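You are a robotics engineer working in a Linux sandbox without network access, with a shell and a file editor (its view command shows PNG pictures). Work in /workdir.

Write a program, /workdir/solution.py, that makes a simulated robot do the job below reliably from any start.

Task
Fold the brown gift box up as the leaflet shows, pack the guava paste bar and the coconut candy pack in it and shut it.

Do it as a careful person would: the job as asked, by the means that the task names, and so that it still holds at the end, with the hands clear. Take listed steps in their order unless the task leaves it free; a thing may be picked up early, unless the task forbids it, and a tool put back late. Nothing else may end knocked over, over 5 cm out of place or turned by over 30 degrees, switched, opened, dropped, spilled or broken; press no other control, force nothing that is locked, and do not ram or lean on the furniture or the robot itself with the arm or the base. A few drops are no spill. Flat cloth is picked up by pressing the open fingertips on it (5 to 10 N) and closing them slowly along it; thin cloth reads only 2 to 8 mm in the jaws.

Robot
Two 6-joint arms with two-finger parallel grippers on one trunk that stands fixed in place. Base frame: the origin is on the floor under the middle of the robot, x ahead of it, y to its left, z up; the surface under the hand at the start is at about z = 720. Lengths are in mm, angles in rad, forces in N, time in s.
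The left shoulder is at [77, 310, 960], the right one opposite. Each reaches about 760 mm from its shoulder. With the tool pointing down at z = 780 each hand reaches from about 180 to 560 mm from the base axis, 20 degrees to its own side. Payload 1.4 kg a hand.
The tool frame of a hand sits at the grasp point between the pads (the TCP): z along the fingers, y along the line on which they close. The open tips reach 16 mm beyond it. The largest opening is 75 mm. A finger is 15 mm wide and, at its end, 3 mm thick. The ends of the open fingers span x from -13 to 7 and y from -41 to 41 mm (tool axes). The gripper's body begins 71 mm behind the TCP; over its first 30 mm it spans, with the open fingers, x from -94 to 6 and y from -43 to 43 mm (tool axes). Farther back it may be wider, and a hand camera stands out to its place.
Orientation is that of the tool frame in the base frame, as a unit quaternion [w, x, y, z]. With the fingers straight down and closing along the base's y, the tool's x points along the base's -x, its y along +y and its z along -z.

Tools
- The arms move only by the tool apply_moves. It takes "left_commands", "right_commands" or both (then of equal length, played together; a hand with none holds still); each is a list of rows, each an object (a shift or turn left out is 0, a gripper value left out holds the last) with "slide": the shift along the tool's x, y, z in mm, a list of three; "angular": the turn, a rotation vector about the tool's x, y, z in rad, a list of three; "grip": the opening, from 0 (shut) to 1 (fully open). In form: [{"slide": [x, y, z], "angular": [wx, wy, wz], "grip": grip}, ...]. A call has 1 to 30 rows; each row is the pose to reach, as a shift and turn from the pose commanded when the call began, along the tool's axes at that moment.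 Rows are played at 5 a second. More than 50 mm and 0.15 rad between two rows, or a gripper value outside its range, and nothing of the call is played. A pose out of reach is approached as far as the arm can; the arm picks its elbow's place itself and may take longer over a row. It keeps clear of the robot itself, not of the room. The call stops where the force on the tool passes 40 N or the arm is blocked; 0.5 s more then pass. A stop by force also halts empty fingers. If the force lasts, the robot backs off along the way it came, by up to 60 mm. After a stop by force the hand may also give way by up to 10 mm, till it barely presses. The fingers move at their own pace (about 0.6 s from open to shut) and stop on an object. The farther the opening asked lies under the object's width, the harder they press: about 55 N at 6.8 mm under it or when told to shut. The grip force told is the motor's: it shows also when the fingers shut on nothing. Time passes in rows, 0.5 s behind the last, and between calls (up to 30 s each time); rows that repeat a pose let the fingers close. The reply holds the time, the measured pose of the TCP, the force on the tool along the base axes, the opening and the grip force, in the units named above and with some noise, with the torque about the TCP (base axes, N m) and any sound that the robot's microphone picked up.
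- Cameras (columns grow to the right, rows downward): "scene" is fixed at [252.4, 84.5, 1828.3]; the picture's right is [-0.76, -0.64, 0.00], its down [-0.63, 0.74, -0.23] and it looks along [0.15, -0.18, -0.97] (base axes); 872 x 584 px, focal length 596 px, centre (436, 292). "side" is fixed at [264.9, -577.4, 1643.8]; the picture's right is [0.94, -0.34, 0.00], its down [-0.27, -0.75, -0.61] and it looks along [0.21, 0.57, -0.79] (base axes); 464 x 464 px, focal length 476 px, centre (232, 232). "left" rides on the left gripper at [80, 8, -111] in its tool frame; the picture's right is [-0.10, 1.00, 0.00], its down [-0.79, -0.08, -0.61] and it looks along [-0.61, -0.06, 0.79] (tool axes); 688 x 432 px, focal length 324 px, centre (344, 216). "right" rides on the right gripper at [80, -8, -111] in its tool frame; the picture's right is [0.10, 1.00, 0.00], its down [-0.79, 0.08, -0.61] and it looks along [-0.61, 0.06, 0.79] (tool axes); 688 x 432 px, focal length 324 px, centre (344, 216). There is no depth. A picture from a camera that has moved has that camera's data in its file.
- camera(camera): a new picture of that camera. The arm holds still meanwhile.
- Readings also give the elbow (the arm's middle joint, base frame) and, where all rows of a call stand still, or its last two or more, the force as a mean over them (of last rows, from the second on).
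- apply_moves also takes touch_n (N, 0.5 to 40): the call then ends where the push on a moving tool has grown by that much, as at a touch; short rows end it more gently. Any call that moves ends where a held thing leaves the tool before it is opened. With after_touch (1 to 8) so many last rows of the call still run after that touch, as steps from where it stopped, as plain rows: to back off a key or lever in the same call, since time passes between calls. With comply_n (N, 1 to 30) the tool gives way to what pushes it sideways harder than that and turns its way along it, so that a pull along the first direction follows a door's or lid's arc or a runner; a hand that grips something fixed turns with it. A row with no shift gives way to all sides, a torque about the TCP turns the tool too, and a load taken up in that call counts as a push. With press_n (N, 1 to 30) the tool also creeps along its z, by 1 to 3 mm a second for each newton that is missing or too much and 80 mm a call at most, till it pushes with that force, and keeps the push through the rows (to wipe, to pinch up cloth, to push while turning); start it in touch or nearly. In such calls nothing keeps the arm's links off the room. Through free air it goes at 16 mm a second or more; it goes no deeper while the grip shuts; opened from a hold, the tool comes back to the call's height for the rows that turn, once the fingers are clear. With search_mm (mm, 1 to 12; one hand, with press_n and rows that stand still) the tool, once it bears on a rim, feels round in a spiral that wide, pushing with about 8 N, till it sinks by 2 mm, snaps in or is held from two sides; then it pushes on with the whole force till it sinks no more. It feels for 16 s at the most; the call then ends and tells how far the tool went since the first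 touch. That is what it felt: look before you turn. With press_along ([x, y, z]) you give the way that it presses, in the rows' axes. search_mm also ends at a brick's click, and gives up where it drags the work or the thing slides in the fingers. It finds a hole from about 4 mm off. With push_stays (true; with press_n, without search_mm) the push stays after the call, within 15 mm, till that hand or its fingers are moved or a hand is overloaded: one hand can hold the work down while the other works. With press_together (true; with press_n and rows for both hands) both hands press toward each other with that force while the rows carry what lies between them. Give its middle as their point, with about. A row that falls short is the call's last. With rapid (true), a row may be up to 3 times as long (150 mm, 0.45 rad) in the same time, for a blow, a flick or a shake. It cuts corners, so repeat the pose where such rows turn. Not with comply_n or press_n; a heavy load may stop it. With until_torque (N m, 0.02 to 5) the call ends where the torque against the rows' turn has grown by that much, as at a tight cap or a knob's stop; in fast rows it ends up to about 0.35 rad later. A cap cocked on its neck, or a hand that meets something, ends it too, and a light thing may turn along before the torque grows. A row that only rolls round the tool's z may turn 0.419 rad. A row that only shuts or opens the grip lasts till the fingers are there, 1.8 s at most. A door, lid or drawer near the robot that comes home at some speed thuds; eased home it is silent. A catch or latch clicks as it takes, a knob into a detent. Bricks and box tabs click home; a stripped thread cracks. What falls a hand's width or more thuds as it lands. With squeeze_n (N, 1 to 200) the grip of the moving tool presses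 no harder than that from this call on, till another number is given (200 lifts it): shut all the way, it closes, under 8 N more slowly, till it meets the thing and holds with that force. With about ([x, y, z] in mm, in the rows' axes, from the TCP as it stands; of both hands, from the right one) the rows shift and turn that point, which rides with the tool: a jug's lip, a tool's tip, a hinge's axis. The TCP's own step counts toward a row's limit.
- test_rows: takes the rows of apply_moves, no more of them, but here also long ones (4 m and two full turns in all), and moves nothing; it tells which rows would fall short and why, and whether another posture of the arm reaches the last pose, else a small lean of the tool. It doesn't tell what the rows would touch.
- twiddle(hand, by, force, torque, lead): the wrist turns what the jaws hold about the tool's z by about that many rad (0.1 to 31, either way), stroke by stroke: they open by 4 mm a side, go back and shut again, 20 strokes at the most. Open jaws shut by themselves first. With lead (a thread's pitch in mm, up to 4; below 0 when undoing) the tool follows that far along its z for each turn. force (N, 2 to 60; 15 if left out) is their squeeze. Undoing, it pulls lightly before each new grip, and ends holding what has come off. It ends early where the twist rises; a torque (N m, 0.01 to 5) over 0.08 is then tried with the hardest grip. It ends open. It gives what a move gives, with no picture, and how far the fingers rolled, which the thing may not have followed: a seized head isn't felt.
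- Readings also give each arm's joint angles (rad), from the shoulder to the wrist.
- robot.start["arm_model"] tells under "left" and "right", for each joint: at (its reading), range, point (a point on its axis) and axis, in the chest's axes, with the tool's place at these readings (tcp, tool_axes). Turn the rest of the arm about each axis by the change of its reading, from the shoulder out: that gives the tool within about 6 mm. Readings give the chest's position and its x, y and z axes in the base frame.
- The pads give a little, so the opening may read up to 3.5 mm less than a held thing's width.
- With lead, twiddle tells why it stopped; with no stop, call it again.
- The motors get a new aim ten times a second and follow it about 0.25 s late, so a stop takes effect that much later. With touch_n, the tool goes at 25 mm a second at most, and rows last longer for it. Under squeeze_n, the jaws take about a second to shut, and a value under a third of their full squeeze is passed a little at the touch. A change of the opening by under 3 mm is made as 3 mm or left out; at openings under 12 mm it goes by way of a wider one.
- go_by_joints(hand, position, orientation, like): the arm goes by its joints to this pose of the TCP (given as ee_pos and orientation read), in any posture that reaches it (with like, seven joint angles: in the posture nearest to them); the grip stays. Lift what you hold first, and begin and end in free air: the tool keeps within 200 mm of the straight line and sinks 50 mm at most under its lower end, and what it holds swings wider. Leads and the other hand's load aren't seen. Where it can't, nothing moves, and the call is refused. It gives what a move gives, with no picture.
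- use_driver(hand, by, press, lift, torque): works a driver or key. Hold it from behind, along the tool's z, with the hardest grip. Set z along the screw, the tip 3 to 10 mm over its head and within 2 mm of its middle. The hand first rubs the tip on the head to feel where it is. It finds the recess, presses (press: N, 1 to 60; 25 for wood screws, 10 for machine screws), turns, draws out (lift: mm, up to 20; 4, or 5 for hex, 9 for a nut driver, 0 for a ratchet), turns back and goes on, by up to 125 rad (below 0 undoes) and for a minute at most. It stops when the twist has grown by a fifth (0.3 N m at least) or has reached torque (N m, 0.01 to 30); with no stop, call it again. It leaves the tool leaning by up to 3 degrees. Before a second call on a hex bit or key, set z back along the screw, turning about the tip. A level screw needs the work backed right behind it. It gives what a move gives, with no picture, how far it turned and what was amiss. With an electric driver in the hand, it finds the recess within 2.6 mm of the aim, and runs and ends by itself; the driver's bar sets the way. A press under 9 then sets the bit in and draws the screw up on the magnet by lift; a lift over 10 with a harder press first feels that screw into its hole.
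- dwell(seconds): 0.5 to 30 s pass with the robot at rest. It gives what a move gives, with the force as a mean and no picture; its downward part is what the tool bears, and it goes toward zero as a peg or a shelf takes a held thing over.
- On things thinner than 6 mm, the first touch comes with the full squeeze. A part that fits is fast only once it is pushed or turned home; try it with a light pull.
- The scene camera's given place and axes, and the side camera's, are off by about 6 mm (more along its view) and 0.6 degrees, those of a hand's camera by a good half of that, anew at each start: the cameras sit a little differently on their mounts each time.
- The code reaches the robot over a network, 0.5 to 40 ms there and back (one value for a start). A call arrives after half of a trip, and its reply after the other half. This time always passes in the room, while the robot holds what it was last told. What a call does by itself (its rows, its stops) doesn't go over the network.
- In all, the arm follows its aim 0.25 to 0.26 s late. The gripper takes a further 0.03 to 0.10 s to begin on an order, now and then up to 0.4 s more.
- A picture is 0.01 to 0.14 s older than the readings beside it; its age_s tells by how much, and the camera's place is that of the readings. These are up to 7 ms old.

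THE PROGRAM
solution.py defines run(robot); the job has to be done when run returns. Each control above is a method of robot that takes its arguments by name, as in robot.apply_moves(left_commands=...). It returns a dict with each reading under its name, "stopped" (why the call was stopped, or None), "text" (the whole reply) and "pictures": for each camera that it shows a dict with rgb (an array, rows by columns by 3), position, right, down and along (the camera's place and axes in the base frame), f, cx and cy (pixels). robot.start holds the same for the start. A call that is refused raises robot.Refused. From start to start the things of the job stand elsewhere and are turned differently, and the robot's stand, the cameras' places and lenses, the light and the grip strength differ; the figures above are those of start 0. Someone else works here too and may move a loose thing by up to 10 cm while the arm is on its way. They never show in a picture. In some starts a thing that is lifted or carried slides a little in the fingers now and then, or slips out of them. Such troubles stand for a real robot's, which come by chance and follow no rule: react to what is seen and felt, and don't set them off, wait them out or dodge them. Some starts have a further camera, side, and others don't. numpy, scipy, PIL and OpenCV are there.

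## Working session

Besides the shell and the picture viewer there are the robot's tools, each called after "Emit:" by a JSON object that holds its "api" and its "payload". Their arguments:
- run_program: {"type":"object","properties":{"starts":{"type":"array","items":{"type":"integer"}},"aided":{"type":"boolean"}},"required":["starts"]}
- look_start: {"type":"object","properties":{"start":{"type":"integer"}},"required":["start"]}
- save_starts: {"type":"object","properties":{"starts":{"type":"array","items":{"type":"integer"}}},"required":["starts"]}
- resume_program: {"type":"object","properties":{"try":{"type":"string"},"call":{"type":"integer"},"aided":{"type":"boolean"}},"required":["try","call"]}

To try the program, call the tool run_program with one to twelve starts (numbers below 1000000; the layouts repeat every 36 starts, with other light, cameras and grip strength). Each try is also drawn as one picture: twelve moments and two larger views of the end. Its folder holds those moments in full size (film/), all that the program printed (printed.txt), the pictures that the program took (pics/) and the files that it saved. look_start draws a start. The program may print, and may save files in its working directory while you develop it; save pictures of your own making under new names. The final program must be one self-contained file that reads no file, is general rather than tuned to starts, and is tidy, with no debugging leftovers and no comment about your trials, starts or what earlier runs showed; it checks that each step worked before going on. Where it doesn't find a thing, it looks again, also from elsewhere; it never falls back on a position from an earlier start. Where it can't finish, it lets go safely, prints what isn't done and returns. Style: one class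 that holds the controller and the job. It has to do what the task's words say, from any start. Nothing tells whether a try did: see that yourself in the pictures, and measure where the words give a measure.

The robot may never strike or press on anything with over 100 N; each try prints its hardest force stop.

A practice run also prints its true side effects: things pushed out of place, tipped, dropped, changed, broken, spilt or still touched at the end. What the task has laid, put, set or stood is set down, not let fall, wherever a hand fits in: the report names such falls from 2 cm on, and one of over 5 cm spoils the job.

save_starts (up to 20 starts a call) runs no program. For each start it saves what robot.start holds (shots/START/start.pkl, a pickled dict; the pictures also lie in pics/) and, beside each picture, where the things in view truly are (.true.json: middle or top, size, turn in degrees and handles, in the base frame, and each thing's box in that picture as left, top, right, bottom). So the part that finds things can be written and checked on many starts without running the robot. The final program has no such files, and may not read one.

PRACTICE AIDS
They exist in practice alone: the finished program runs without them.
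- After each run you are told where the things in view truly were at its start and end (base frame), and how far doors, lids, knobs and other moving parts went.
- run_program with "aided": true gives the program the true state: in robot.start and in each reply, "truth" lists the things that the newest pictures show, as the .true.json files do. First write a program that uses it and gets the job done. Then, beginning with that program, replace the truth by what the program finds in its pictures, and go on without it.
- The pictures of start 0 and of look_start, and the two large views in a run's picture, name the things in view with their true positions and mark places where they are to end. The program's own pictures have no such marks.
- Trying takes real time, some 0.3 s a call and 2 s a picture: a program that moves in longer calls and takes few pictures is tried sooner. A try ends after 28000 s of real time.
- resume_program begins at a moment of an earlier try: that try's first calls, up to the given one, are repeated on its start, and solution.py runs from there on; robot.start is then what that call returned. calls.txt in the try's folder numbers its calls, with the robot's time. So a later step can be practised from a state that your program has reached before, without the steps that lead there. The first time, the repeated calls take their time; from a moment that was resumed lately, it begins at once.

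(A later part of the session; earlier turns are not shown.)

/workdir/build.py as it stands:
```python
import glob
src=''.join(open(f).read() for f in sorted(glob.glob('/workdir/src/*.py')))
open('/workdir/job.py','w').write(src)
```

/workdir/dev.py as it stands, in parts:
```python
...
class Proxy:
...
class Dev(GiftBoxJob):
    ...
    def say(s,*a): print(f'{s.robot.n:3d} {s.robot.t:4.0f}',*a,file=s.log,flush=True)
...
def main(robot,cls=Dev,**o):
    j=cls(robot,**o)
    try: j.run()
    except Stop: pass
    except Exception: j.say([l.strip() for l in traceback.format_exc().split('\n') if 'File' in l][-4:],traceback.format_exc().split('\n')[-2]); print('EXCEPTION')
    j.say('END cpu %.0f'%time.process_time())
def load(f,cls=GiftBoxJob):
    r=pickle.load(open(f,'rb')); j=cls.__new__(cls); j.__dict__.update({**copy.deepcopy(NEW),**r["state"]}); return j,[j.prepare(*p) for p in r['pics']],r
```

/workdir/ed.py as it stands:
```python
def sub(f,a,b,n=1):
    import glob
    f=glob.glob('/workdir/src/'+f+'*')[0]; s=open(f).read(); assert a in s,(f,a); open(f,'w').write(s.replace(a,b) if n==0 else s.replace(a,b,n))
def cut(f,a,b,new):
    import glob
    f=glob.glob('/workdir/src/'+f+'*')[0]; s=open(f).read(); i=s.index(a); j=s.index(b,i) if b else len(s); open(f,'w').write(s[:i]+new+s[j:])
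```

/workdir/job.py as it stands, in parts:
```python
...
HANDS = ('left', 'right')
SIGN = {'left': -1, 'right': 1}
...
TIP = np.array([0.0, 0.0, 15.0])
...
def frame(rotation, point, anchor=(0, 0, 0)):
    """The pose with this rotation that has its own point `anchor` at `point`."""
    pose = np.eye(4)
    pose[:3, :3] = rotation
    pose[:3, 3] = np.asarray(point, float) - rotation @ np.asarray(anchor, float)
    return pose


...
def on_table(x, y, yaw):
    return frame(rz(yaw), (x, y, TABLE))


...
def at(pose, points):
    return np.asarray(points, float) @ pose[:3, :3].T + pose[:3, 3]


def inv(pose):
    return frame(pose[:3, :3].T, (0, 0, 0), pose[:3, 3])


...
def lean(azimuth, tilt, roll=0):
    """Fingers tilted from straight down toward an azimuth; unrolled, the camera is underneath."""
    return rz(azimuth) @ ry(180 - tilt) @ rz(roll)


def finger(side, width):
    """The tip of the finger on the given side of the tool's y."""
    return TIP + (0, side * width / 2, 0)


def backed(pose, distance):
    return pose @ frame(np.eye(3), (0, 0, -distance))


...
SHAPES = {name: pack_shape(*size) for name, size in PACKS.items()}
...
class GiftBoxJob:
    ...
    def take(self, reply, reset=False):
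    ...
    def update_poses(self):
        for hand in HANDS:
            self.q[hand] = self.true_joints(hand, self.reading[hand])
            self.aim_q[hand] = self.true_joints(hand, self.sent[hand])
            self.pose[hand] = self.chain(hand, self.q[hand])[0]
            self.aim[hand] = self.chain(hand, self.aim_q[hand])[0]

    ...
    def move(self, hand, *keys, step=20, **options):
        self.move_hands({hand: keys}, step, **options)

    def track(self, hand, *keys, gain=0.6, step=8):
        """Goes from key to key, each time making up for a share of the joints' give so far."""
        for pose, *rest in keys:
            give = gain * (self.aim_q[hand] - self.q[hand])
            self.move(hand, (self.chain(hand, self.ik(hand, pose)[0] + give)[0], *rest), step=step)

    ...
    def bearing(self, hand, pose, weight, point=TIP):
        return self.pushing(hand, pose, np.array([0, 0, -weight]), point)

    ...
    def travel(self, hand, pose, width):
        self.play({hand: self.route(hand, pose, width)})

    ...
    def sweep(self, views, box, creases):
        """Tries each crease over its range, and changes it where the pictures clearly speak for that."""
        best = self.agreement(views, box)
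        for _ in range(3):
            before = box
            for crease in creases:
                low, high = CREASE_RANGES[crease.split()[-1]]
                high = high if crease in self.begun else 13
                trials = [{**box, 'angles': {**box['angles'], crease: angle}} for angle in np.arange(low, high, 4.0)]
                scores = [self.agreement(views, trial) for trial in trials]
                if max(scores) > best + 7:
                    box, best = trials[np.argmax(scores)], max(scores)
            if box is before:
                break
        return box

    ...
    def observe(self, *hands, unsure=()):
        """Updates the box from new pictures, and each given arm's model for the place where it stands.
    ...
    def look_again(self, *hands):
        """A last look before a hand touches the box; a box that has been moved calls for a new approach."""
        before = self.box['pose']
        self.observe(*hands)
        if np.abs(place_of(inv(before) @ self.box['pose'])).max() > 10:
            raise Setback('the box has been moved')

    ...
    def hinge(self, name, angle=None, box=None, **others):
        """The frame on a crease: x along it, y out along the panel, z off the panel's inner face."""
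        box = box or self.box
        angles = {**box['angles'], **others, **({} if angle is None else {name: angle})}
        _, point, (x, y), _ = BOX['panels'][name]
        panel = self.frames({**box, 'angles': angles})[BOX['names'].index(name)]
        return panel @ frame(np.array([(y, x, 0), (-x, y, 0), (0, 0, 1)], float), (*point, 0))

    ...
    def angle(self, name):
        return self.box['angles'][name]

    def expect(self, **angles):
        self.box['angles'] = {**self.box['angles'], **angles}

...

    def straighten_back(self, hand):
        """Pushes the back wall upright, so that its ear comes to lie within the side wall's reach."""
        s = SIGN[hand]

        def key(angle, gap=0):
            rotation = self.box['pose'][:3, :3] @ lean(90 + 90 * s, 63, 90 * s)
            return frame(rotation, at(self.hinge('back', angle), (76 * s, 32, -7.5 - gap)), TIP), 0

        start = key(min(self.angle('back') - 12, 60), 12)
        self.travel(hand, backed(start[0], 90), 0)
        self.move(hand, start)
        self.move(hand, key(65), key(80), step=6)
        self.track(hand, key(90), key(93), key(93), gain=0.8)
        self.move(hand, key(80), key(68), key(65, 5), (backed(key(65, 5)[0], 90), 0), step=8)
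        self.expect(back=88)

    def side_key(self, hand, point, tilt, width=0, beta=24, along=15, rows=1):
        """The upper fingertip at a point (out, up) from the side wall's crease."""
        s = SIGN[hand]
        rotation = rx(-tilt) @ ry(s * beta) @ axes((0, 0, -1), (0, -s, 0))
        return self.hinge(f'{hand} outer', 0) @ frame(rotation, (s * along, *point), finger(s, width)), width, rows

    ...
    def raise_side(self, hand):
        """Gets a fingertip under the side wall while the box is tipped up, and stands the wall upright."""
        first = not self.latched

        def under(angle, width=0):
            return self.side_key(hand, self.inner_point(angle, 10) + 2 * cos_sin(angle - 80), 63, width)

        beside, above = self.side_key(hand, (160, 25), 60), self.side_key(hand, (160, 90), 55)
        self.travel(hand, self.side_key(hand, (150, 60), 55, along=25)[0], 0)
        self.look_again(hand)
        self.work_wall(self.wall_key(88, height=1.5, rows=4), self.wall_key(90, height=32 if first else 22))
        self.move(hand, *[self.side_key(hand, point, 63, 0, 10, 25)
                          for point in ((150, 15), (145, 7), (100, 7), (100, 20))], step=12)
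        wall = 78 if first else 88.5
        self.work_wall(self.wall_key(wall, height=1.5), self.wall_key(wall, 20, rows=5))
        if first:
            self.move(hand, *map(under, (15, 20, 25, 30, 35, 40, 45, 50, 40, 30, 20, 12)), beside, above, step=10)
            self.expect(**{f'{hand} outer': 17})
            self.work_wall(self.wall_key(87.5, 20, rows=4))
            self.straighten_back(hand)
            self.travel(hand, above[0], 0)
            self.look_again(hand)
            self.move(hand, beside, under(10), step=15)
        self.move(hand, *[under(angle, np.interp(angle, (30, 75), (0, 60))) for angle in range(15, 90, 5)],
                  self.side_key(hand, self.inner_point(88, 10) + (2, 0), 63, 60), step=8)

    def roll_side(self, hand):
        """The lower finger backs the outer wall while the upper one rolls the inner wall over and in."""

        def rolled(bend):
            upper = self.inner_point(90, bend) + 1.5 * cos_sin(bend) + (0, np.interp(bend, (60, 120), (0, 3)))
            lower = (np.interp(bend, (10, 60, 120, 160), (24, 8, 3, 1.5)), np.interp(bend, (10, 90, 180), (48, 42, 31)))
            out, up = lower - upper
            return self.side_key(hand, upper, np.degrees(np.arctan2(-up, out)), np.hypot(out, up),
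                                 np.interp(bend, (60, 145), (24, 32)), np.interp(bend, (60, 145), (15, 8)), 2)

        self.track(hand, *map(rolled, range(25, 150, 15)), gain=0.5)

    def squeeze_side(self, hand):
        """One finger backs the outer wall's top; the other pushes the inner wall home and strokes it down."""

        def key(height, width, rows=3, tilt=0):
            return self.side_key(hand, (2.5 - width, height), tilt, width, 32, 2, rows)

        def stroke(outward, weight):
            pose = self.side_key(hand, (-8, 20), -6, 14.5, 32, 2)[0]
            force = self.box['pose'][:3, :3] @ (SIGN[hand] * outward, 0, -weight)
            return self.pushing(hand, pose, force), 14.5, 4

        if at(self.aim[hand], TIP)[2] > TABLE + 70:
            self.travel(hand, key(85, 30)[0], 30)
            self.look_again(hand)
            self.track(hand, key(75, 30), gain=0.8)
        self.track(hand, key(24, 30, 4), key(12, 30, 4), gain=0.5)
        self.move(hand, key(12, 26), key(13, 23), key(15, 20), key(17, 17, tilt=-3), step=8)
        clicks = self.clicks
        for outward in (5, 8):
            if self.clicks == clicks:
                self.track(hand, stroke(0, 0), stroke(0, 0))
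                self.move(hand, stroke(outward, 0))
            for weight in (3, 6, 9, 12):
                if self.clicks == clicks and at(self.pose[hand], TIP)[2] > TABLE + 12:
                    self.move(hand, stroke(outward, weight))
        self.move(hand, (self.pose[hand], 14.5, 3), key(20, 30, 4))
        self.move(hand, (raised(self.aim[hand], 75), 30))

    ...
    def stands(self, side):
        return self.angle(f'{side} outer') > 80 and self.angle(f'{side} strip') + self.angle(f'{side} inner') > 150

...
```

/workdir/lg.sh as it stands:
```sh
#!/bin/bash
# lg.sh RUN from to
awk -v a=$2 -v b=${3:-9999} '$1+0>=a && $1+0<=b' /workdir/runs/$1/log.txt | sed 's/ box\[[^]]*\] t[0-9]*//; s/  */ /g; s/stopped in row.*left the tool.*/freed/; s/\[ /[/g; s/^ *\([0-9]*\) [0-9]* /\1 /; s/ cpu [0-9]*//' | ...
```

Emit:
{"api": "resume_program", "payload": {"try": "104_start199", "call": 188, "aided": true}}

```text
start 199: the program ran to its end; ended at 294 s after 3 calls; force stops 1, the hardest at 40 N; side effects: none; picture: runs/107_start199/film.png
truly, at the start (base frame, mm): brown gift box middle [337.0, 17.0, 721.0], turned -71.0 degrees; guava paste bar middle [584.0, 294.0, 730.0], turned 7.0 degrees; brown gift box inside top [341.0, 19.0, 723.0], turned -71.0 degrees; coconut candy pack middle [570.0, -366.0, 729.0], turned -40.0 degrees; brown gift box left inner wall middle [276.0, 196.0, 721.0], turned to -0.0 degrees (shut 90.0, open 0.0); brown gift box left wall top middle [287.0, 164.0, 721.0], turned to -0.0 degrees (shut 90.0, open 0.0); brown gift box left outer wall middle [298.0, 131.0, 721.0], turned to -0.0 degrees (shut 90.0, open 0.0); brown gift box left back ear middle [379.0, 145.0, 721.0], turned to 0.0 degrees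 (shut 90.0, open 0.0); brown gift box right inner wall middle [398.0, -161.0, 721.0], turned to -0.0 degrees (shut 90.0, open 0.0); brown gift box left lid wing middle [460.0, 165.0, 721.0], turned to 0.0 degrees (shut 90.0, open 0.0)
truly, at the end (base frame, mm): brown gift box middle [382.0, -1.0, 721.0], turned -2.0 degrees; guava paste bar middle [584.0, 294.0, 730.0], turned 7.0 degrees; brown gift box inside top [383.0, 3.0, 723.0], turned -2.0 degrees; coconut candy pack middle [570.0, -366.0, 729.0], turned -40.0 degrees; brown gift box tuck flap middle [384.0, 53.0, 911.0], turned to 19.9 degrees (shut 90.0, open 0.0); brown gift box lid middle [384.0, 58.0, 834.0], turned to -0.6 degrees (shut 90.0, open 0.0); brown gift box left lid wing middle [284.0, 61.0, 834.0], turned to 0.1 degrees (shut 90.0, open 0.0); brown gift box right lid wing middle [484.0, 55.0, 834.0], turned to -0.1 degrees (shut 90.0, open 0.0); brown gift box front wall middle [380.0, -81.0, 734.0], turned to 24.6 degrees (shut 90.0, open 0.0); brown gift box back wall middle [384.0, 52.0, 753.0], turned to 86.6 degrees (shut 90.0, open 0.0); brown gift box right front ear middle [487.0, -83.0, 734.0], turned to 0.0 degrees (shut 90.0, open 0.0); brown gift box left back ear middle [277.0, 61.0, 751.0], turned to -13.9 degrees (shut 90.0, open 0.0); brown gift box left front ear middle [272.0, -76.0, 734.0], turned to 0.1 degrees (shut 90.0, open 0.0); brown gift box right back ear middle [491.0, 54.0, 751.0], turned to -13.9 degrees (shut 90.0, open 0.0); brown gift box left outer wall middle [262.0, 3.0, 722.0], turned to 0.0 degrees (shut 90.0, open 0.0); brown gift box right outer wall middle [502.0, -5.0, 722.0], turned to 0.0 degrees (shut 90.0, open 0.0)
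truly, parts that move: brown gift box left inner wall turns from 90 (shut) to 0 (open) degrees: -0 at the start, -0 to -0 on the way, -0 at the end; brown gift box left wall top turns from 90 (shut) to 0 (open) degrees: -0 at the start, -0 to -0 on the way, -0 at the end; brown gift box left outer wall turns from 90 (shut) to 0 (open) degrees: -0 at the start, -0 to 0.2 on the way, 0 at the end; brown gift box left back ear turns from 90 (shut) to 0 (open) degrees: 0 at the start, -29.9 to 0 on the way, -13.9 at the end; brown gift box right inner wall turns from 90 (shut) to 0 (open) degrees: -0 at the start, -0 to -0 on the way, 0 at the end; brown gift box left lid wing turns from 90 (shut) to 0 (open) degrees: 0 at the start, 0 to 0.1 on the way, 0.1 at the end; brown gift box right wall top turns from 90 (shut) to 0 (open) degrees: -0 at the start, -0 to -0 on the way, -0 at the end; brown gift box left front ear turns from 90 (shut) to 0 (open) degrees: -0 at the start, -0 to 0.1 on the way, 0.1 at the end
[382.5  -1.2  -1.9] 0 {'tuck': 20, 'lid': -1, 'Lwing': 0, 'Rwing': 0, 'front': 25, 'back': 87, 'Rfe': 0, 'Lbe': -14, 'Lfe': 0, 'Rbe': -14, 'Louter': 0, 'Router': 0}
left [-14.8 303.4 202.6] 75.1 0.0 [0.2, -0.4, -0.2]
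right [   9.8 -304.7  194.6] 74.9 0.0 [0.4, -0.1, -0.5]
```

Emit:
{"api": "resume_program", "payload": {"try": "104_start199", "call": 277, "aided": true}}

```text
start 199: the program ran to its end; ended at 429 s after 3 calls; force stops 0; side effects: sweets box front is still touched; picture: runs/108_start199/film.png
truly, at the start (base frame, mm): brown gift box middle [337.0, 17.0, 721.0], turned -71.0 degrees; guava paste bar middle [584.0, 294.0, 730.0], turned 7.0 degrees; brown gift box inside top [341.0, 19.0, 723.0], turned -71.0 degrees; coconut candy pack middle [570.0, -366.0, 729.0], turned -40.0 degrees; brown gift box left inner wall middle [276.0, 196.0, 721.0], turned to -0.0 degrees (shut 90.0, open 0.0); brown gift box left wall top middle [287.0, 164.0, 721.0], turned to -0.0 degrees (shut 90.0, open 0.0); brown gift box left outer wall middle [298.0, 131.0, 721.0], turned to -0.0 degrees (shut 90.0, open 0.0); brown gift box left back ear middle [379.0, 145.0, 721.0], turned to 0.0 degrees (shut 90.0, open 0.0); brown gift box right inner wall middle [398.0, -161.0, 721.0], turned to -0.0 degrees (shut 90.0, open 0.0); brown gift box left lid wing middle [460.0, 165.0, 721.0], turned to 0.0 degrees (shut 90.0, open 0.0)
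truly, at the end (base frame, mm): brown gift box middle [428.0, -7.0, 721.0], turned -91.0 degrees; guava paste bar middle [584.0, 294.0, 730.0], turned 7.0 degrees; brown gift box inside top [432.0, -7.0, 723.0], turned -91.0 degrees; coconut candy pack middle [570.0, -366.0, 729.0], turned -40.0 degrees; brown gift box right front ear middle [373.0, -114.0, 752.0], turned to 0.0 degrees (shut 90.0, open 0.0); brown gift box front wall middle [375.0, -6.0, 753.0], turned to 86.8 degrees (shut 90.0, open 0.0); brown gift box right outer wall middle [426.0, -127.0, 722.0], turned to 0.4 degrees (shut 90.0, open 0.0); brown gift box left inner wall middle [432.0, 177.0, 751.0], turned to 1.3 degrees (shut 90.0, open 0.0); brown gift box right wall top middle [425.0, -162.0, 722.0], turned to -0.0 degrees (shut 90.0, open 0.0); brown gift box right back ear middle [489.0, -115.0, 750.0], turned to -10.8 degrees (shut 90.0, open 0.0); brown gift box back wall middle [488.0, -8.0, 752.0], turned to 75.7 degrees (shut 90.0, open 0.0); brown gift box left wall top middle [431.0, 145.0, 740.0], turned to 1.3 degrees (shut 90.0, open 0.0); brown gift box left front ear middle [399.0, 79.0, 753.0], turned to 89.4 degrees (shut 90.0, open 0.0); brown gift box right lid wing middle [506.0, -108.0, 831.0], turned to -0.1 degrees (shut 90.0, open 0.0); brown gift box right inner wall middle [425.0, -196.0, 722.0], turned to 0.0 degrees (shut 90.0, open 0.0); brown gift box lid middle [508.0, -8.0, 831.0], turned to -0.3 degrees (shut 90.0, open 0.0)
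truly, parts that move: brown gift box left inner wall turns from 90 (shut) to 0 (open) degrees: -0 at the start, -0 to 4.4 on the way, 1.3 at the end; brown gift box left wall top turns from 90 (shut) to 0 (open) degrees: -0 at the start, -0 to 4.9 on the way, 1.3 at the end; brown gift box left outer wall turns from 90 (shut) to 0 (open) degrees: -0 at the start, -0 to 16.1 on the way, 16 at the end; brown gift box left back ear turns from 90 (shut) to 0 (open) degrees: 0 at the start, -13.9 to 138.2 on the way, 80.5 at the end; brown gift box right inner wall turns from 90 (shut) to 0 (open) degrees: -0 at the start, -0 to -0 on the way, 0 at the end; brown gift box left lid wing turns from 90 (shut) to 0 (open) degrees: 0 at the start, 0 to 0.1 on the way, 0.1 at the end; brown gift box tuck flap turns from 90 (shut) to 0 (open) degrees: 19.9 at the start, 19.9 to 20 on the way, 20 at the end; brown gift box lid turns from 90 (shut) to 0 (open) degrees: -0.6 at the start, -0.6 to -0.3 on the way, -0.3 at the end
[428.5  -7.  -91. ] 0 {'Rfe': 0, 'front': 87, 'Router': 0, 'Linner': 1, 'Rstrip': 0, 'Rbe': -11, 'back': 76, 'Lstrip': 1, 'Lfe': 89, 'Rwing': 0, 'Rinner': 0, 'lid': 0}
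left [-271.5  -35.1  110.3] 0.0 42.2 [1.1, -0.6, -1.1]
right [ 60.1 -59.3  54.1] 2.5 54.0 [-0.5, 0.2, 19.9]
```

Emit:
{"api": "resume_program", "payload": {"try": "104_start199", "call": 273, "aided": true}}

```text
start 199: the program ran to its end; ended at 423 s after 3 calls; force stops 0; side effects: sweets box front is still touched; sweets box left back ear is still touched; picture: runs/109_start199/film.png
truly, at the start (base frame, mm): brown gift box middle [337.0, 17.0, 721.0], turned -71.0 degrees; guava paste bar middle [584.0, 294.0, 730.0], turned 7.0 degrees; brown gift box inside top [341.0, 19.0, 723.0], turned -71.0 degrees; coconut candy pack middle [570.0, -366.0, 729.0], turned -40.0 degrees; brown gift box left inner wall middle [276.0, 196.0, 721.0], turned to -0.0 degrees (shut 90.0, open 0.0); brown gift box left wall top middle [287.0, 164.0, 721.0], turned to -0.0 degrees (shut 90.0, open 0.0); brown gift box left outer wall middle [298.0, 131.0, 721.0], turned to -0.0 degrees (shut 90.0, open 0.0); brown gift box left back ear middle [379.0, 145.0, 721.0], turned to 0.0 degrees (shut 90.0, open 0.0); brown gift box right inner wall middle [398.0, -161.0, 721.0], turned to -0.0 degrees (shut 90.0, open 0.0); brown gift box left lid wing middle [460.0, 165.0, 721.0], turned to 0.0 degrees (shut 90.0, open 0.0)
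truly, at the end (base frame, mm): brown gift box middle [428.0, -7.0, 722.0], turned -91.0 degrees; guava paste bar middle [584.0, 294.0, 730.0], turned 7.0 degrees; brown gift box inside top [432.0, -7.0, 723.0], turned -91.0 degrees; coconut candy pack middle [570.0, -366.0, 729.0], turned -40.0 degrees; brown gift box left back ear middle [467.0, 76.0, 756.0], turned to 93.5 degrees (shut 90.0, open 0.0); brown gift box right front ear middle [373.0, -114.0, 752.0], turned to 0.0 degrees (shut 90.0, open 0.0); brown gift box left outer wall middle [431.0, 112.0, 730.0], turned to 16.0 degrees (shut 90.0, open 0.0); brown gift box front wall middle [375.0, -6.0, 753.0], turned to 86.8 degrees (shut 90.0, open 0.0); brown gift box left wall top middle [431.0, 145.0, 740.0], turned to 1.3 degrees (shut 90.0, open 0.0); brown gift box left lid wing middle [510.0, 92.0, 831.0], turned to 0.1 degrees (shut 90.0, open 0.0); brown gift box left front ear middle [399.0, 79.0, 753.0], turned to 89.4 degrees (shut 90.0, open 0.0); brown gift box left inner wall middle [432.0, 177.0, 751.0], turned to 1.3 degrees (shut 90.0, open 0.0); brown gift box right outer wall middle [426.0, -127.0, 722.0], turned to 0.4 degrees (shut 90.0, open 0.0); brown gift box back wall middle [488.0, -8.0, 752.0], turned to 75.7 degrees (shut 90.0, open 0.0); brown gift box right wall top middle [425.0, -162.0, 722.0], turned to -0.0 degrees (shut 90.0, open 0.0); brown gift box lid middle [508.0, -9.0, 831.0], turned to -0.3 degrees (shut 90.0, open 0.0)
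truly, parts that move: brown gift box left inner wall turns from 90 (shut) to 0 (open) degrees: -0 at the start, -0 to 4.4 on the way, 1.3 at the end; brown gift box left wall top turns from 90 (shut) to 0 (open) degrees: -0 at the start, -0 to 4.9 on the way, 1.3 at the end; brown gift box left outer wall turns from 90 (shut) to 0 (open) degrees: -0 at the start, -0 to 16.1 on the way, 16 at the end; brown gift box left back ear turns from 90 (shut) to 0 (open) degrees: 0 at the start, -13.9 to 138.2 on the way, 93.5 at the end; brown gift box right inner wall turns from 90 (shut) to 0 (open) degrees: -0 at the start, -0 to -0 on the way, 0 at the end; brown gift box left lid wing turns from 90 (shut) to 0 (open) degrees: 0 at the start, 0 to 0.1 on the way, 0.1 at the end; brown gift box tuck flap turns from 90 (shut) to 0 (open) degrees: 19.9 at the start, 19.9 to 20 on the way, 20 at the end; brown gift box lid turns from 90 (shut) to 0 (open) degrees: -0.6 at the start, -0.6 to -0.3 on the way, -0.3 at the end
[428.5  -7.  -91. ] 0 {'Lbe': 94, 'Rfe': 0, 'Louter': 16, 'front': 87, 'Lstrip': 1, 'Lwing': 0, 'Lfe': 89, 'Linner': 1, 'Router': 0, 'back': 76, 'Rstrip': 0, 'lid': 0}
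left [-105.4   50.1   47.1] 0.0 41.6 [-2.7, 4.8, 0.8]
right [ 60.2 -59.4  54.3] 2.5 53.9 [-0.1, 0.4, 19.0]
```

```bash
cd /workdir && cat > e.py <<'EOF'
from ed import *
cut('f','    def straighten_back(self, hand):','    def side_key(','''    def straighten_back(self, hand):
        """Pushes the back wall upright, so that its ear comes to lie within the side wall's reach."""
        s = SIGN[hand]

        def key(angle, gap=0, out=0):
            rotation = self.box['pose'][:3, :3] @ lean(90 + 90 * s, 67, 90 * s)
            return backed(frame(rotation, at(self.hinge('back', angle), (70 * s, 32, -7.5 - gap)), TIP), out), 0

        start = min(self.angle('back') - 12, 60)
        self.travel(hand, key(start, 12, 90)[0], 0)
        self.look_again(hand)
        self.track(hand, key(start, 12, 30), key(start, 12), step=15)
        self.track(hand, *map(key, (65, 80, 90, 93, 93)), gain=0.8, step=6)
        self.move(hand, key(80), key(68), key(65, 5), key(65, 5, 90), step=8)
        self.expect(back=86)

''')
sub('f','''            self.straighten_back(hand)
            self.travel(hand, above[0], 0)
            self.look_again(hand)
            self.move(hand, beside, under(10), step=15)
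''','''            for _ in range(3):
                self.straighten_back(hand)
                self.travel(hand, above[0], 0)
                self.observe(hand, unsure=['back'])
                if self.angle('back') > 82:
                    break
            self.move(hand, self.side_key(hand, (160, 25), 60), under(10), step=15)
''')
EOF
python e.py; cat > x3.py <<'EOF'
from dev import *
class X(Dev):
    def straighten_back(s,hand):
        s.o['n']=s.o.get('n',0)+1
        if s.o['n']<=s.o.get('skipn',0): s.say('   skipped'); return
        super().straighten_back(hand)
EOF
python build.py; cat > solution.py <<'EOF'
import sys; sys.path.insert(0,'/workdir')
import dev,x3
def run(robot): dev.main(robot,x3.X,resume=105,skipn=3,verbose=('straighten_back','squeeze_side','seat_side'),shots=('scene',),stop='right back ear')
EOF
ls runs/105_start199/rec | grep ck | tr '\n' ' '
```

```text
ck0.pkl ck113.pkl ck138.pkl ck152.pkl ck179.pkl ck228.pkl ck247.pkl ck331.pkl ck36.pkl ck67.pkl 
```

Emit:
{"api": "resume_program", "payload": {"try": "105_start199", "call": 247, "aided": true}}

```text
start 199: the program ran to its end; ended at 455 s after 65 calls; force stops 2, the hardest at 40 N; side effects: sweets box front is still touched; picture: runs/110_start199/film.png
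truly, at the start (base frame, mm): brown gift box middle [337.0, 17.0, 721.0], turned -71.0 degrees; guava paste bar middle [584.0, 294.0, 730.0], turned 7.0 degrees; brown gift box inside top [341.0, 19.0, 723.0], turned -71.0 degrees; coconut candy pack middle [570.0, -366.0, 729.0], turned -40.0 degrees; brown gift box left inner wall middle [276.0, 196.0, 721.0], turned to -0.0 degrees (shut 90.0, open 0.0); brown gift box left wall top middle [287.0, 164.0, 721.0], turned to -0.0 degrees (shut 90.0, open 0.0); brown gift box left outer wall middle [298.0, 131.0, 721.0], turned to -0.0 degrees (shut 90.0, open 0.0); brown gift box left back ear middle [379.0, 145.0, 721.0], turned to 0.0 degrees (shut 90.0, open 0.0); brown gift box right inner wall middle [398.0, -161.0, 721.0], turned to -0.0 degrees (shut 90.0, open 0.0); brown gift box left lid wing middle [460.0, 165.0, 721.0], turned to 0.0 degrees (shut 90.0, open 0.0)
truly, at the end (base frame, mm): brown gift box middle [426.0, -5.0, 722.0], turned -89.0 degrees; guava paste bar middle [584.0, 294.0, 730.0], turned 7.0 degrees; brown gift box inside top [430.0, -5.0, 723.0], turned -89.0 degrees; coconut candy pack middle [570.0, -366.0, 729.0], turned -40.0 degrees; brown gift box right front ear middle [374.0, -113.0, 752.0], turned to 0.1 degrees (shut 90.0, open 0.0); brown gift box front wall middle [373.0, -6.0, 753.0], turned to 87.3 degrees (shut 90.0, open 0.0); brown gift box right outer wall middle [427.0, -125.0, 722.0], turned to 0.5 degrees (shut 90.0, open 0.0); brown gift box right wall top middle [427.0, -160.0, 722.0], turned to -0.0 degrees (shut 90.0, open 0.0); brown gift box back wall middle [478.0, -5.0, 753.0], turned to 88.6 degrees (shut 90.0, open 0.0); brown gift box right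 back ear middle [491.0, -109.0, 751.0], turned to -31.3 degrees (shut 90.0, open 0.0); brown gift box right lid wing middle [489.0, -105.0, 833.0], turned to -1.3 degrees (shut 90.0, open 0.0); brown gift box lid middle [488.0, -4.0, 834.0], turned to -9.2 degrees (shut 90.0, open 0.0); brown gift box right inner wall middle [427.0, -194.0, 722.0], turned to 0.0 degrees (shut 90.0, open 0.0); brown gift box left front ear middle [395.0, 80.0, 753.0], turned to 89.4 degrees (shut 90.0, open 0.0); brown gift box left inner wall middle [425.0, 76.0, 753.0], turned to 84.5 degrees (shut 90.0, open 0.0); brown gift box left wall top middle [425.0, 80.0, 784.0], turned to 94.8 degrees (shut 90.0, open 0.0)
truly, parts that move: brown gift box left inner wall turns from 90 (shut) to 0 (open) degrees: -0 at the start, -0 to 109.6 on the way, 84.5 at the end; brown gift box left wall top turns from 90 (shut) to 0 (open) degrees: -0 at the start, -0 to 98.2 on the way, 94.8 at the end; brown gift box left outer wall turns from 90 (shut) to 0 (open) degrees: -0 at the start, -0 to 90.4 on the way, 89.6 at the end; brown gift box left back ear turns from 90 (shut) to 0 (open) degrees: 0 at the start, -64.5 to 146.4 on the way, 89.4 at the end; brown gift box right inner wall turns from 90 (shut) to 0 (open) degrees: -0 at the start, -0 to -0 on the way, 0 at the end; brown gift box left lid wing turns from 90 (shut) to 0 (open) degrees: 0 at the start, 0 to 0 on the way, 0 at the end; brown gift box right wall top turns from 90 (shut) to 0 (open) degrees: -0 at the start, -0.1 to -0 on the way, -0 at the end; brown gift box left front ear turns from 90 (shut) to 0 (open) degrees: -0 at the start, -0 to 152.2 on the way, 89.4 at the end
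```

```bash
cd /workdir && cat > x3.py <<'EOF'
from dev import *
class X(Dev):
    def __init__(s,robot,graft=None,**o):
        if not graft: return super().__init__(robot,**o)
        s.log=open('log.txt','w'); s.o=o; s.depth=0; s.index=0; s.raw=[]; os.makedirs('rec',exist_ok=True)
        ck=pickle.load(open(graft,'rb'))
        s.robot=Proxy(robot,ck['start'],o['n0'],ck['T']); s.__dict__.update(ck['state']); s.skip=ck['index']; s.robot.say=s.say
        for t in [s.box,*s.things.values()]: t['shape']=SHAPES[t['shape']] if isinstance(t['shape'],str) else t['shape']
        old=dict(s.reading); s.take(robot.start)
        s.sent={h:s.reading[h]@inv(old[h])@s.sent[h] for h in HANDS}; s.update_poses()
        s.box['pose']=on_table(379,2,-2); s.expect(back=87,lid=0,**{'left back ear':-14,'right back ear':-14})
        s.observe(*HANDS)
    def straighten_back(s,hand):
        s.o['n']=s.o.get('n',0)+1
        if s.o['n']<=s.o.get('skipn',0): s.say('   skipped'); return
        super().straighten_back(hand)
EOF
cat > solution.py <<'EOF'
import sys; sys.path.insert(0,'/workdir')
import dev,x3
def run(robot): dev.main(robot,x3.X,graft='/workdir/runs/105_start199/rec/ck179.pkl',n0=188,skipn=3,verbose=('straighten_back','squeeze_side','seat_side'),shots=('scene',),stop='right back ear')
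EOF
```

```text
(no output)
```

Emit:
{"api": "resume_program", "payload": {"try": "104_start199", "call": 188, "aided": true}}

```text
start 199: the program ran to its end; ended at 667 s after 305 calls; force stops 0; side effects: none; picture: runs/111_start199/film.png
truly, at the start (base frame, mm): brown gift box middle [337.0, 17.0, 721.0], turned -71.0 degrees; guava paste bar middle [584.0, 294.0, 730.0], turned 7.0 degrees; brown gift box inside top [341.0, 19.0, 723.0], turned -71.0 degrees; coconut candy pack middle [570.0, -366.0, 729.0], turned -40.0 degrees; brown gift box left inner wall middle [276.0, 196.0, 721.0], turned to -0.0 degrees (shut 90.0, open 0.0); brown gift box left wall top middle [287.0, 164.0, 721.0], turned to -0.0 degrees (shut 90.0, open 0.0); brown gift box left outer wall middle [298.0, 131.0, 721.0], turned to -0.0 degrees (shut 90.0, open 0.0); brown gift box left back ear middle [379.0, 145.0, 721.0], turned to 0.0 degrees (shut 90.0, open 0.0); brown gift box right inner wall middle [398.0, -161.0, 721.0], turned to -0.0 degrees (shut 90.0, open 0.0); brown gift box left lid wing middle [460.0, 165.0, 721.0], turned to 0.0 degrees (shut 90.0, open 0.0)
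truly, at the end (base frame, mm): brown gift box middle [425.0, 0.0, 721.0], turned -89.0 degrees; guava paste bar middle [584.0, 294.0, 730.0], turned 7.0 degrees; brown gift box inside top [429.0, 0.0, 723.0], turned -89.0 degrees; coconut candy pack middle [570.0, -366.0, 729.0], turned -40.0 degrees; brown gift box left wall top middle [423.0, 127.0, 774.0], turned to 35.8 degrees (shut 90.0, open 0.0); brown gift box right inner wall middle [427.0, -189.0, 722.0], turned to 0.0 degrees (shut 90.0, open 0.0); brown gift box left lid wing middle [487.0, 101.0, 834.0], turned to -0.5 degrees (shut 90.0, open 0.0); brown gift box left inner wall middle [423.0, 99.0, 788.0], turned to 73.2 degrees (shut 90.0, open 0.0); brown gift box right lid wing middle [490.0, -99.0, 834.0], turned to -0.1 degrees (shut 90.0, open 0.0); brown gift box right wall top middle [427.0, -155.0, 722.0], turned to -0.0 degrees (shut 90.0, open 0.0); brown gift box right front ear middle [356.0, -109.0, 745.0], turned to 0.0 degrees (shut 90.0, open 0.0); brown gift box left outer wall middle [423.0, 108.0, 746.0], turned to 51.6 degrees (shut 90.0, open 0.0); brown gift box left front ear middle [371.0, 85.0, 759.0], turned to 88.8 degrees (shut 90.0, open 0.0); brown gift box right outer wall middle [426.0, -120.0, 722.0], turned to 0.5 degrees (shut 90.0, open 0.0); brown gift box right back ear middle [485.0, -106.0, 751.0], turned to -11.1 degrees (shut 90.0, open 0.0); brown gift box left back ear middle [456.0, 87.0, 754.0], turned to 85.3 degrees (shut 90.0, open 0.0)
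truly, parts that move: brown gift box left inner wall turns from 90 (shut) to 0 (open) degrees: -0 at the start, -0 to 122.7 on the way, 73.2 at the end; brown gift box left wall top turns from 90 (shut) to 0 (open) degrees: -0 at the start, -0 to 71.1 on the way, 35.8 at the end; brown gift box left outer wall turns from 90 (shut) to 0 (open) degrees: -0 at the start, -0 to 90.4 on the way, 51.6 at the end; brown gift box left back ear turns from 90 (shut) to 0 (open) degrees: 0 at the start, -13.9 to 146.1 on the way, 85.3 at the end; brown gift box right inner wall turns from 90 (shut) to 0 (open) degrees: -0 at the start, -0 to -0 on the way, 0 at the end; brown gift box left lid wing turns from 90 (shut) to 0 (open) degrees: 0 at the start, -0.5 to 0.1 on the way, -0.5 at the end; brown gift box tuck flap turns from 90 (shut) to 0 (open) degrees: 19.9 at the start, 19.9 to 20.1 on the way, 20.1 at the end; brown gift box lid turns from 90 (shut) to 0 (open) degrees: -0.6 at the start, -0.6 to -0.2 on the way, -0.2 at the end
Trying again to lock the left side wall: a move was stopped: stopped in row 4 (left hand): the arm was blocked; the commanded pose is now the measured one.
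Not done: could not lock the left side wall.
```

```bash
cd /workdir && W=150 ./lg.sh 111_start199 250 440 | grep -v "pack " | head -90
```

```text
258 obs fold_ear [423.2 1.1 -90.2] l[0.3 -0.2 2.8] err[-4.6 3.9 -0.2] Lbe=86 Lfe=89(-3) front=89 back=73 Rbe=-14
258 ## lock the left side wall
261 obs build_side/raise_side/look_again [423. 1.1 -90.3] l[0.3 -2.3 0.5] err[-4.7 3.9 -0.3] Lfe=89(-3) front=89 back=73 Rbe=-14
267 skipped
270 obs build_side/raise_side [416.8 -1.6 -90.5] l[-0. -1.1 1.1] err[-4.6 3.4 -0.3] Lfe=89(-4) front=88 back=74 Rbe=-11(-4)
270 skipped
273 obs build_side/raise_side [416.8 -1.6 -90.5] l[0. -1. 1.1] err[-4.6 3.4 -0.3] Lfe=89(-4) front=88 back=74 Rbe=-11(-4)
273 skipped
276 obs build_side/raise_side [416.8 -1.6 -90.5] l[0.1 -1. 1.1] err[-4.6 3.4 -0.3] Lfe=89(-5) front=88 back=74 Rbe=-11(-4)
289 . squeeze_side l[-73.1 1.9 29. ] lag[-4. -7.9 -6.8] w29.9 Linner=95 Lstrip=58 Louter=90 Lbe=93 Lfe=90 front=88 back=74 Rbe=-11
291 . squeeze_side l[-73.8 4.8 17.4] lag[-4. -11.1 -7.4] w29.9 Linner=103 Lstrip=56 Lbe=90
293 . squeeze_side l[-79. 4.3 17.7] lag[-3.2 -6.5 1.2] w18.7 Linner=115 Lstrip=54
295 . squeeze_side l[-82.1 1.9 18.7] lag[-7.3 -8. 4.6] w15.1 Linner=122 Lstrip=52
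297 . squeeze_side l[-82.5 1.7 19.1] lag[-9.3 -8.8 5.9] w15.3 
299 . squeeze_side l[-87.1 1.8 17.8] lag[-36.7 -14.9 -2. ] w15.1 back=75
301 . squeeze_side l[-87.9 0.9 17.2] lag[-40.9 -24.7 -9.8] w14.9 
303 . squeeze_side l[-88.4 0.1 15.7] lag[-45.5 -35. -16.2] w14.9 Lstrip=52
305 . squeeze_side l[-88.8 -0.5 14.7] lag[-50.3 -45.7 -22.6] w14.8 
307 . squeeze_side l[-88.7 -2.6 10.3] lag[-55.7 -54.9 -25. ] w14.6 Lstrip=54
308 !! ['freed
310 . squeeze_side l[-91.2 -7.4 11.8] lag[-29.6 -26.7 -7.2] w14.9 Lstrip=55 back=76
312 . squeeze_side l[-90. -9. 12.8] lag[-15.1 -8.9 3.8] w15.1 
314 . squeeze_side l[-97.8 -8.5 13.2] lag[-47.3 -11.8 0.8] w15.1 Lstrip=57
316 . squeeze_side l[-97.9 -9.8 12. ] lag[-52.1 -21.5 -5.9] w14.9 
318 . squeeze_side l[-83.5 -10.5 14.6] lag[7.8 8.3 6.7] w30.1 Linner=114 Lstrip=48 back=77
320 . squeeze_side l[-79.4 -7.9 90.3] lag[3.6 5.5 5.9] w29.9 Linner=73 Lstrip=36 Louter=52 Lbe=86 Lfe=89
323 . seat_side l[-74.8 -10.4 87.8] lag[2.8 8.3 4.2] w0.0 Lstrip=34
326 obs build_side [416. 3.2 -88.2] l[3.4 0.4 2.9] err[-3.5 1.9 0.1] Linner=73(+21) Lbe=72(+14) Lfe=89 front=88 back=79 Rbe=-11
326 ## lock the left side wall
329 obs build_side/raise_side/look_again [415.8 3.1 -88.4] l[2. -2.3 1.5] err[-3.6 1.8 -0.1] Linner=73(+19) Lstrip=36(-22) Lfe=89 front=88 back=79 Rbe
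338 obs raise_side/straighten_back/look_again [411.5 -0. -89.4] l[1. -0.9 2. ] err[-4. 2.5 0.2] Linner=73(+20) Lstrip=36(-20) Louter=41(-14) Lbe=72(+1
340 . straighten_back l[-101. 79.3 27.6] lag[6. 6.3 6.4] w0.0 Lstrip=36 Louter=41 Lbe=72 front=89 back=78
342 . straighten_back l[-72.8 79.4 18.8] lag[6.3 7.3 5.9] w0.0 
344 . straighten_back l[-71. 69.1 24.1] lag[6. 8. 8.2] w0.0 
346 . straighten_back l[-71.6 63.5 28.7] lag[6.3 6.8 9.7] w0.0 Lbe=78 back=84
348 . straighten_back l[-71.9 59.2 31.7] lag[6.8 4.7 9.6] w0.0 Lbe=86 back=90
350 . straighten_back l[-71.6 59.4 32.9] lag[6.8 1.2 8.8] w0.0 
352 . straighten_back l[-71.9 58.6 32.7] lag[7.3 -0.5 8. ] w0.0 
354 . straighten_back l[-155.1 70.6 57.6] lag[2.2 5.6 2.8] w0.0 back=87
357 obs build_side/raise_side [411. -2.4 -89.6] l[3.6 -3.1 1.7] err[-4.1 -0. -0.2] Linner=73(+20) Lstrip=36(-19) Lfe=89(-5) front=89 back=87 Rbe=-11
370 . squeeze_side l[-76.1 -4. 24.7] lag[3. 5.7 0.6] w29.7 Linner=106 Lstrip=51 Louter=88 Lbe=89
372 . squeeze_side l[-76.1 -4.3 14.4] lag[1.8 4.8 -0.8] w29.7 Linner=109 Lstrip=53
374 . squeeze_side l[-82.4 -8.4 16.7] lag[0.2 6.2 2.1] w16.9 Linner=119 Lstrip=55 Louter=90
376 . squeeze_side l[-85.7 -8. 19. ] lag[-1.6 9.5 4.4] w14.0 Linner=120 Lstrip=57 Lfe=90
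378 . squeeze_side l[-86.7 -7.5 19.6] lag[-1.7 10.9 5.3] w14.0 Lstrip=58
380 . squeeze_side l[-90.6 -8.7 19.1] lag[-33.5 -4.5 -3.3] w14.4 Lstrip=59
382 . squeeze_side l[-90.8 -9.1 18.1] lag[-38.3 -14.7 -10.5] w14.4 Linner=120
384 . squeeze_side l[-90.9 -10.4 16.2] lag[-43.4 -24.2 -16.1] w14.4 Lstrip=61
386 . squeeze_side l[-91.3 -13.2 12. ] lag[-48.4 -32.5 -19.1] w14.4 
388 . squeeze_side l[-90.1 -12.3 13.2] lag[-26.3 -8.7 -4.9] w14.2 Linner=119
390 . squeeze_side l[-89. -11.5 14.9] lag[-14.2 4.2 3.7] w14.2 
392 . squeeze_side l[-93.2 -13.3 14.8] lag[-52.4 -7.3 -0.8] w14.8 
394 . squeeze_side l[-93.4 -14.6 13.9] lag[-57.2 -16.7 -7.4] w14.8 
396 . squeeze_side l[-93.6 -14.9 13.4] lag[-62.1 -27.2 -14. ] w14.8 
398 . squeeze_side l[-93.8 -15.5 11.8] lag[-67. -37.6 -18.9] w14.8 Lstrip=62
400 . squeeze_side l[-79. -12.4 15.2] lag[3.3 10.1 6.2] w30.2 Linner=108 Lstrip=54 Louter=89
402 . squeeze_side l[-79.1 -9.4 90.3] lag[3.3 7. 5.9] w30.1 Linner=73 Lstrip=36 Louter=52 Lbe=86 Lfe=89
405 . seat_side l[-75.9 -8.7 89.1] lag[3.9 6.6 2.9] w0.0 
408 obs build_side [411.1 0.9 -89.2] l[3.8 0.3 2. ] err[-3.5 1.5 0. ] Linner=73(+20) Lbe=80(+7) Lfe=89 front=89 back=83 Rbe=-11
408 ## lock the left side wall
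411 obs build_side/raise_side/look_again [410.8 0.7 -89.4] l[1.9 -2.5 1.7] err[-3.8 1.4 -0.1] Linner=73(+18) Lstrip=36(-20) Lfe=89 front=89 back=83 Rb
420 obs raise_side/straighten_back/look_again [411.2 -0.5 -89.7] l[0.7 -0.9 1.8] err[-4.3 2. -0.1] Linner=73(+18) Lstrip=36(-18) Louter=41(-13) Lbe=80
422 . straighten_back l[-100.4 78.5 27.6] lag[6. 7.5 6.8] w0.0 Louter=41 Lbe=80 back=82
424 . straighten_back l[-72.4 78.5 20.2] lag[6. 9.1 4.7] w0.0 
426 . straighten_back l[-71.4 68.5 22.3] lag[6.1 9.9 9.3] w0.0 
428 . straighten_back l[-71.7 64. 30.7] lag[6.5 7.9 8.6] w0.0 back=84
430 . straighten_back l[-71.4 60.9 31.3] lag[6.5 4. 9.1] w0.0 Lbe=83 back=88
432 . straighten_back l[-71.6 59. 31.7] lag[6.7 1.3 9.2] w0.0 Lbe=85 back=90
434 . straighten_back l[-72. 58.3 32.2] lag[7.3 -0.1 9. ] w0.0 front=90
436 . straighten_back l[-156.4 70.3 57.7] lag[3.6 5.9 2.7] w0.0 back=87
439 obs build_side/raise_side [410.7 -2.4 -89.8] l[2.9 -2.8 1.9] err[-3.7 0.3 -0.2] Linner=73(+18) Lstrip=36(-18) Lfe=89(-5) front=90 back=87 Rbe=-11
```

```bash
cd /workdir && cat > e.py <<'EOF'
from ed import *
sub('f','''    def roll_side(self, hand):''','''    def crease_top(self, hand):
        """Presses on a wall that has sprung back half rolled, so that it bends at its upper crease."""

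        def key(height, weight=0, rows=1):
            pose, width, _ = self.side_key(hand, (-14, height), 63, 36, along=8)
            return self.bearing(hand, pose, weight, finger(SIGN[hand], width)), width, rows

        self.track(hand, key(85, rows=3), key(72), gain=0.5)
        self.move(hand, key(63, 8, 3), key(61, 15, 3), key(61, 20, 3), key(61, 20, 3), key(63, rows=3), key(80))

    def roll_side(self, hand):''')
sub('f','''        clicks = self.clicks
        if not self.stands(hand):
            self.raise_side(hand)
            self.roll_side(hand)
''','''        clicks, half_rolled = self.clicks, self.angle(f'{hand} inner') > 45
        if not self.stands(hand):
            self.raise_side(hand)
            if half_rolled:
                self.crease_top(hand)
            self.roll_side(hand)
''')
EOF
python e.py; python build.py; cat > solution.py <<'EOF'
import sys; sys.path.insert(0,'/workdir')
import dev,x3
def run(robot): dev.main(robot,x3.X,resume=111,skipn=3,tries=2,split=5,verbose=('crease_top','roll_side','squeeze_side'),shots=('scene',),stop='right back ear')
EOF
```

```text
(no output)
```

Emit:
{"api": "resume_program", "payload": {"try": "111_start199", "call": 258, "aided": true}}

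```text
start 199: the program ran to its end; ended at 578 s after 183 calls; force stops 0; side effects: sweets box front is still touched; picture: runs/112_start199/film.png
truly, at the start (base frame, mm): brown gift box middle [337.0, 17.0, 721.0], turned -71.0 degrees; guava paste bar middle [584.0, 294.0, 730.0], turned 7.0 degrees; brown gift box inside top [341.0, 19.0, 723.0], turned -71.0 degrees; coconut candy pack middle [570.0, -366.0, 729.0], turned -40.0 degrees; brown gift box left inner wall middle [276.0, 196.0, 721.0], turned to -0.0 degrees (shut 90.0, open 0.0); brown gift box left wall top middle [287.0, 164.0, 721.0], turned to -0.0 degrees (shut 90.0, open 0.0); brown gift box left outer wall middle [298.0, 131.0, 721.0], turned to -0.0 degrees (shut 90.0, open 0.0); brown gift box left back ear middle [379.0, 145.0, 721.0], turned to 0.0 degrees (shut 90.0, open 0.0); brown gift box right inner wall middle [398.0, -161.0, 721.0], turned to -0.0 degrees (shut 90.0, open 0.0); brown gift box left lid wing middle [460.0, 165.0, 721.0], turned to 0.0 degrees (shut 90.0, open 0.0)
truly, at the end (base frame, mm): brown gift box middle [416.0, 0.0, 722.0], turned -89.0 degrees; guava paste bar middle [584.0, 294.0, 730.0], turned 7.0 degrees; brown gift box inside top [420.0, 0.0, 724.0], turned -89.0 degrees; coconut candy pack middle [570.0, -366.0, 729.0], turned -40.0 degrees; brown gift box right front ear middle [365.0, -108.0, 752.0], turned to 0.0 degrees (shut 90.0, open 0.0); brown gift box front wall middle [364.0, -1.0, 753.0], turned to 89.0 degrees (shut 90.0, open 0.0); brown gift box right outer wall middle [417.0, -120.0, 722.0], turned to 0.7 degrees (shut 90.0, open 0.0); brown gift box right wall top middle [418.0, -155.0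, 722.0], turned to -0.0 degrees (shut 90.0, open 0.0); brown gift box right back ear middle [476.0, -106.0, 751.0], turned to -12.1 degrees (shut 90.0, open 0.0); brown gift box back wall middle [470.0, 1.0, 753.0], turned to 84.8 degrees (shut 90.0, open 0.0); brown gift box right lid wing middle [479.0, -100.0, 834.0], turned to -0.1 degrees (shut 90.0, open 0.0); brown gift box lid middle [478.0, 0.0, 834.0], turned to -0.2 degrees (shut 90.0, open 0.0); brown gift box left front ear middle [386.0, 85.0, 753.0], turned to 88.8 degrees (shut 90.0, open 0.0); brown gift box right inner wall middle [418.0, -189.0, 722.0], turned to 0.0 degrees (shut 90.0, open 0.0); brown gift box left inner wall middle [415.0, 98.0, 789.0], turned to 72.9 degrees (shut 90.0, open 0.0); brown gift box left back ear middle [447.0, 87.0, 754.0], turned to 85.4 degrees (shut 90.0, open 0.0)
truly, parts that move: brown gift box left inner wall turns from 90 (shut) to 0 (open) degrees: -0 at the start, -0 to 122.7 on the way, 72.9 at the end; brown gift box left wall top turns from 90 (shut) to 0 (open) degrees: -0 at the start, -0 to 71.3 on the way, 39.7 at the end; brown gift box left outer wall turns from 90 (shut) to 0 (open) degrees: -0 at the start, -0 to 90.4 on the way, 51.9 at the end; brown gift box left back ear turns from 90 (shut) to 0 (open) degrees: 0 at the start, -13.9 to 146.1 on the way, 85.4 at the end; brown gift box right inner wall turns from 90 (shut) to 0 (open) degrees: -0 at the start, -0 to -0 on the way, 0 at the end; brown gift box left lid wing turns from 90 (shut) to 0 (open) degrees: 0 at the start, 0 to 0.1 on the way, 0.1 at the end; brown gift box tuck flap turns from 90 (shut) to 0 (open) degrees: 19.9 at the start, 19.9 to 20 on the way, 20 at the end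; brown gift box lid turns from 90 (shut) to 0 (open) degrees: -0.6 at the start, -0.6 to -0.2 on the way, -0.2 at the end
Trying again to lock the left side wall: a move was stopped: stopped in row 4 (left hand): the arm was blocked; the commanded pose is now the measured one.
```

```bash
cd /workdir && W=130 ./lg.sh 112_start199 370 440 | grep -v "pack " | grep -A24 -m1 crease_top
```

```text
374 . crease_top l[-87. -12.1 66.6] lag[7.5 5.3 3.5] w36.4 Louter=84 Lbe=89 front=89 back=86
376 . crease_top l[-86.4 -11. 54.6] lag[7.9 5. 4.7] w36.4 Louter=83
378 . crease_top l[-91.6 -11.8 43.6] lag[-10.8 -26.7 -51.2] w37.3 Linner=81 Lstrip=42 Louter=79
380 . crease_top l[-91.9 -15. 40.1] lag[-24.4 -46.9 -77.3] w37.8 Linner=85 Lstrip=39
382 . crease_top l[-90.7 -11.6 44.9] lag[-8.3 -23.3 -39.4] w37.1 
384 . crease_top l[-87.9 -15.2 58.2] lag[5.7 7. 7.2] w36.4 Linner=73 Lstrip=36 Louter=81
386 . roll_side l[-93.3 -16.6 74.5] lag[6.2 5.5 5.1] w65.3 Louter=66 Lbe=86
388 . roll_side l[-87.4 -17.8 71.3] lag[7.6 5.8 4.2] w65.3 Louter=68
390 . roll_side l[-81.3 -18.2 66. ] lag[8.3 6.3 5.1] w61.4 Louter=73 Lbe=87
392 . roll_side l[-77.2 -17.8 60.7] lag[8.5 7. 6.3] w58.3 Louter=76
394 . roll_side l[-76.6 -17.1 56.3] lag[10.1 7.6 6.3] w55.4 Louter=74
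396 . roll_side l[-73.8 -15.9 51.5] lag[9. 7.9 5.7] w50.6 Linner=77 Lstrip=37 Louter=79
398 . roll_side l[-74.4 -14.8 48. ] lag[8.6 8.1 3.5] w43.7 Linner=83 Lstrip=41 Louter=82 Lbe=88
400 . roll_side l[-74.6 -12.7 44.2] lag[6.9 7.3 1. ] w37.8 Linner=89 Lstrip=44 Louter=84
402 . roll_side l[-76.7 -10.3 39.1] lag[5.2 5.7 0.3] w31.0 Linner=99 Lstrip=48 Louter=87
404 . squeeze_side l[-75.5 -3.2 26. ] lag[2.7 3.7 -1. ] w30.1 Linner=105 Lstrip=52 Louter=88 Lbe=89
406 . squeeze_side l[-75.4 -2.5 15.1] lag[1. 2.1 -2.1] w30.1 Linner=108 Lstrip=53
408 . squeeze_side l[-79.4 -2.7 14.2] lag[0.7 0.5 -0.2] w23.2 Linner=113 Lstrip=54 Louter=90
410 . squeeze_side l[-82.3 -5.8 15.1] lag[1.1 3.5 2.1] w17.3 Linner=118 Lstrip=55
412 . squeeze_side l[-82.8 -6.6 17.4] lag[0.6 4.3 1.4] w17.3 Linner=119
414 . squeeze_side l[-85.1 -6.3 21.1] lag[-1.9 6.6 1.9] w14.6 Linner=121 Lstrip=56 Louter=90
416 . squeeze_side l[-85.8 -5.6 21.3] lag[-2.8 7.3 2. ] w14.6 
418 . squeeze_side l[-90.7 -6.2 20.9] lag[-33.1 -7.1 -5. ] w14.8 Lstrip=59
420 . squeeze_side l[-90.9 -7.2 19.9] lag[-37.9 -16.7 -12.2] w14.8 Linner=120
422 . squeeze_side l[-91.4 -8.4 17.2] lag[-42.7 -26.4 -17.3] w14.8 Lstrip=61
```

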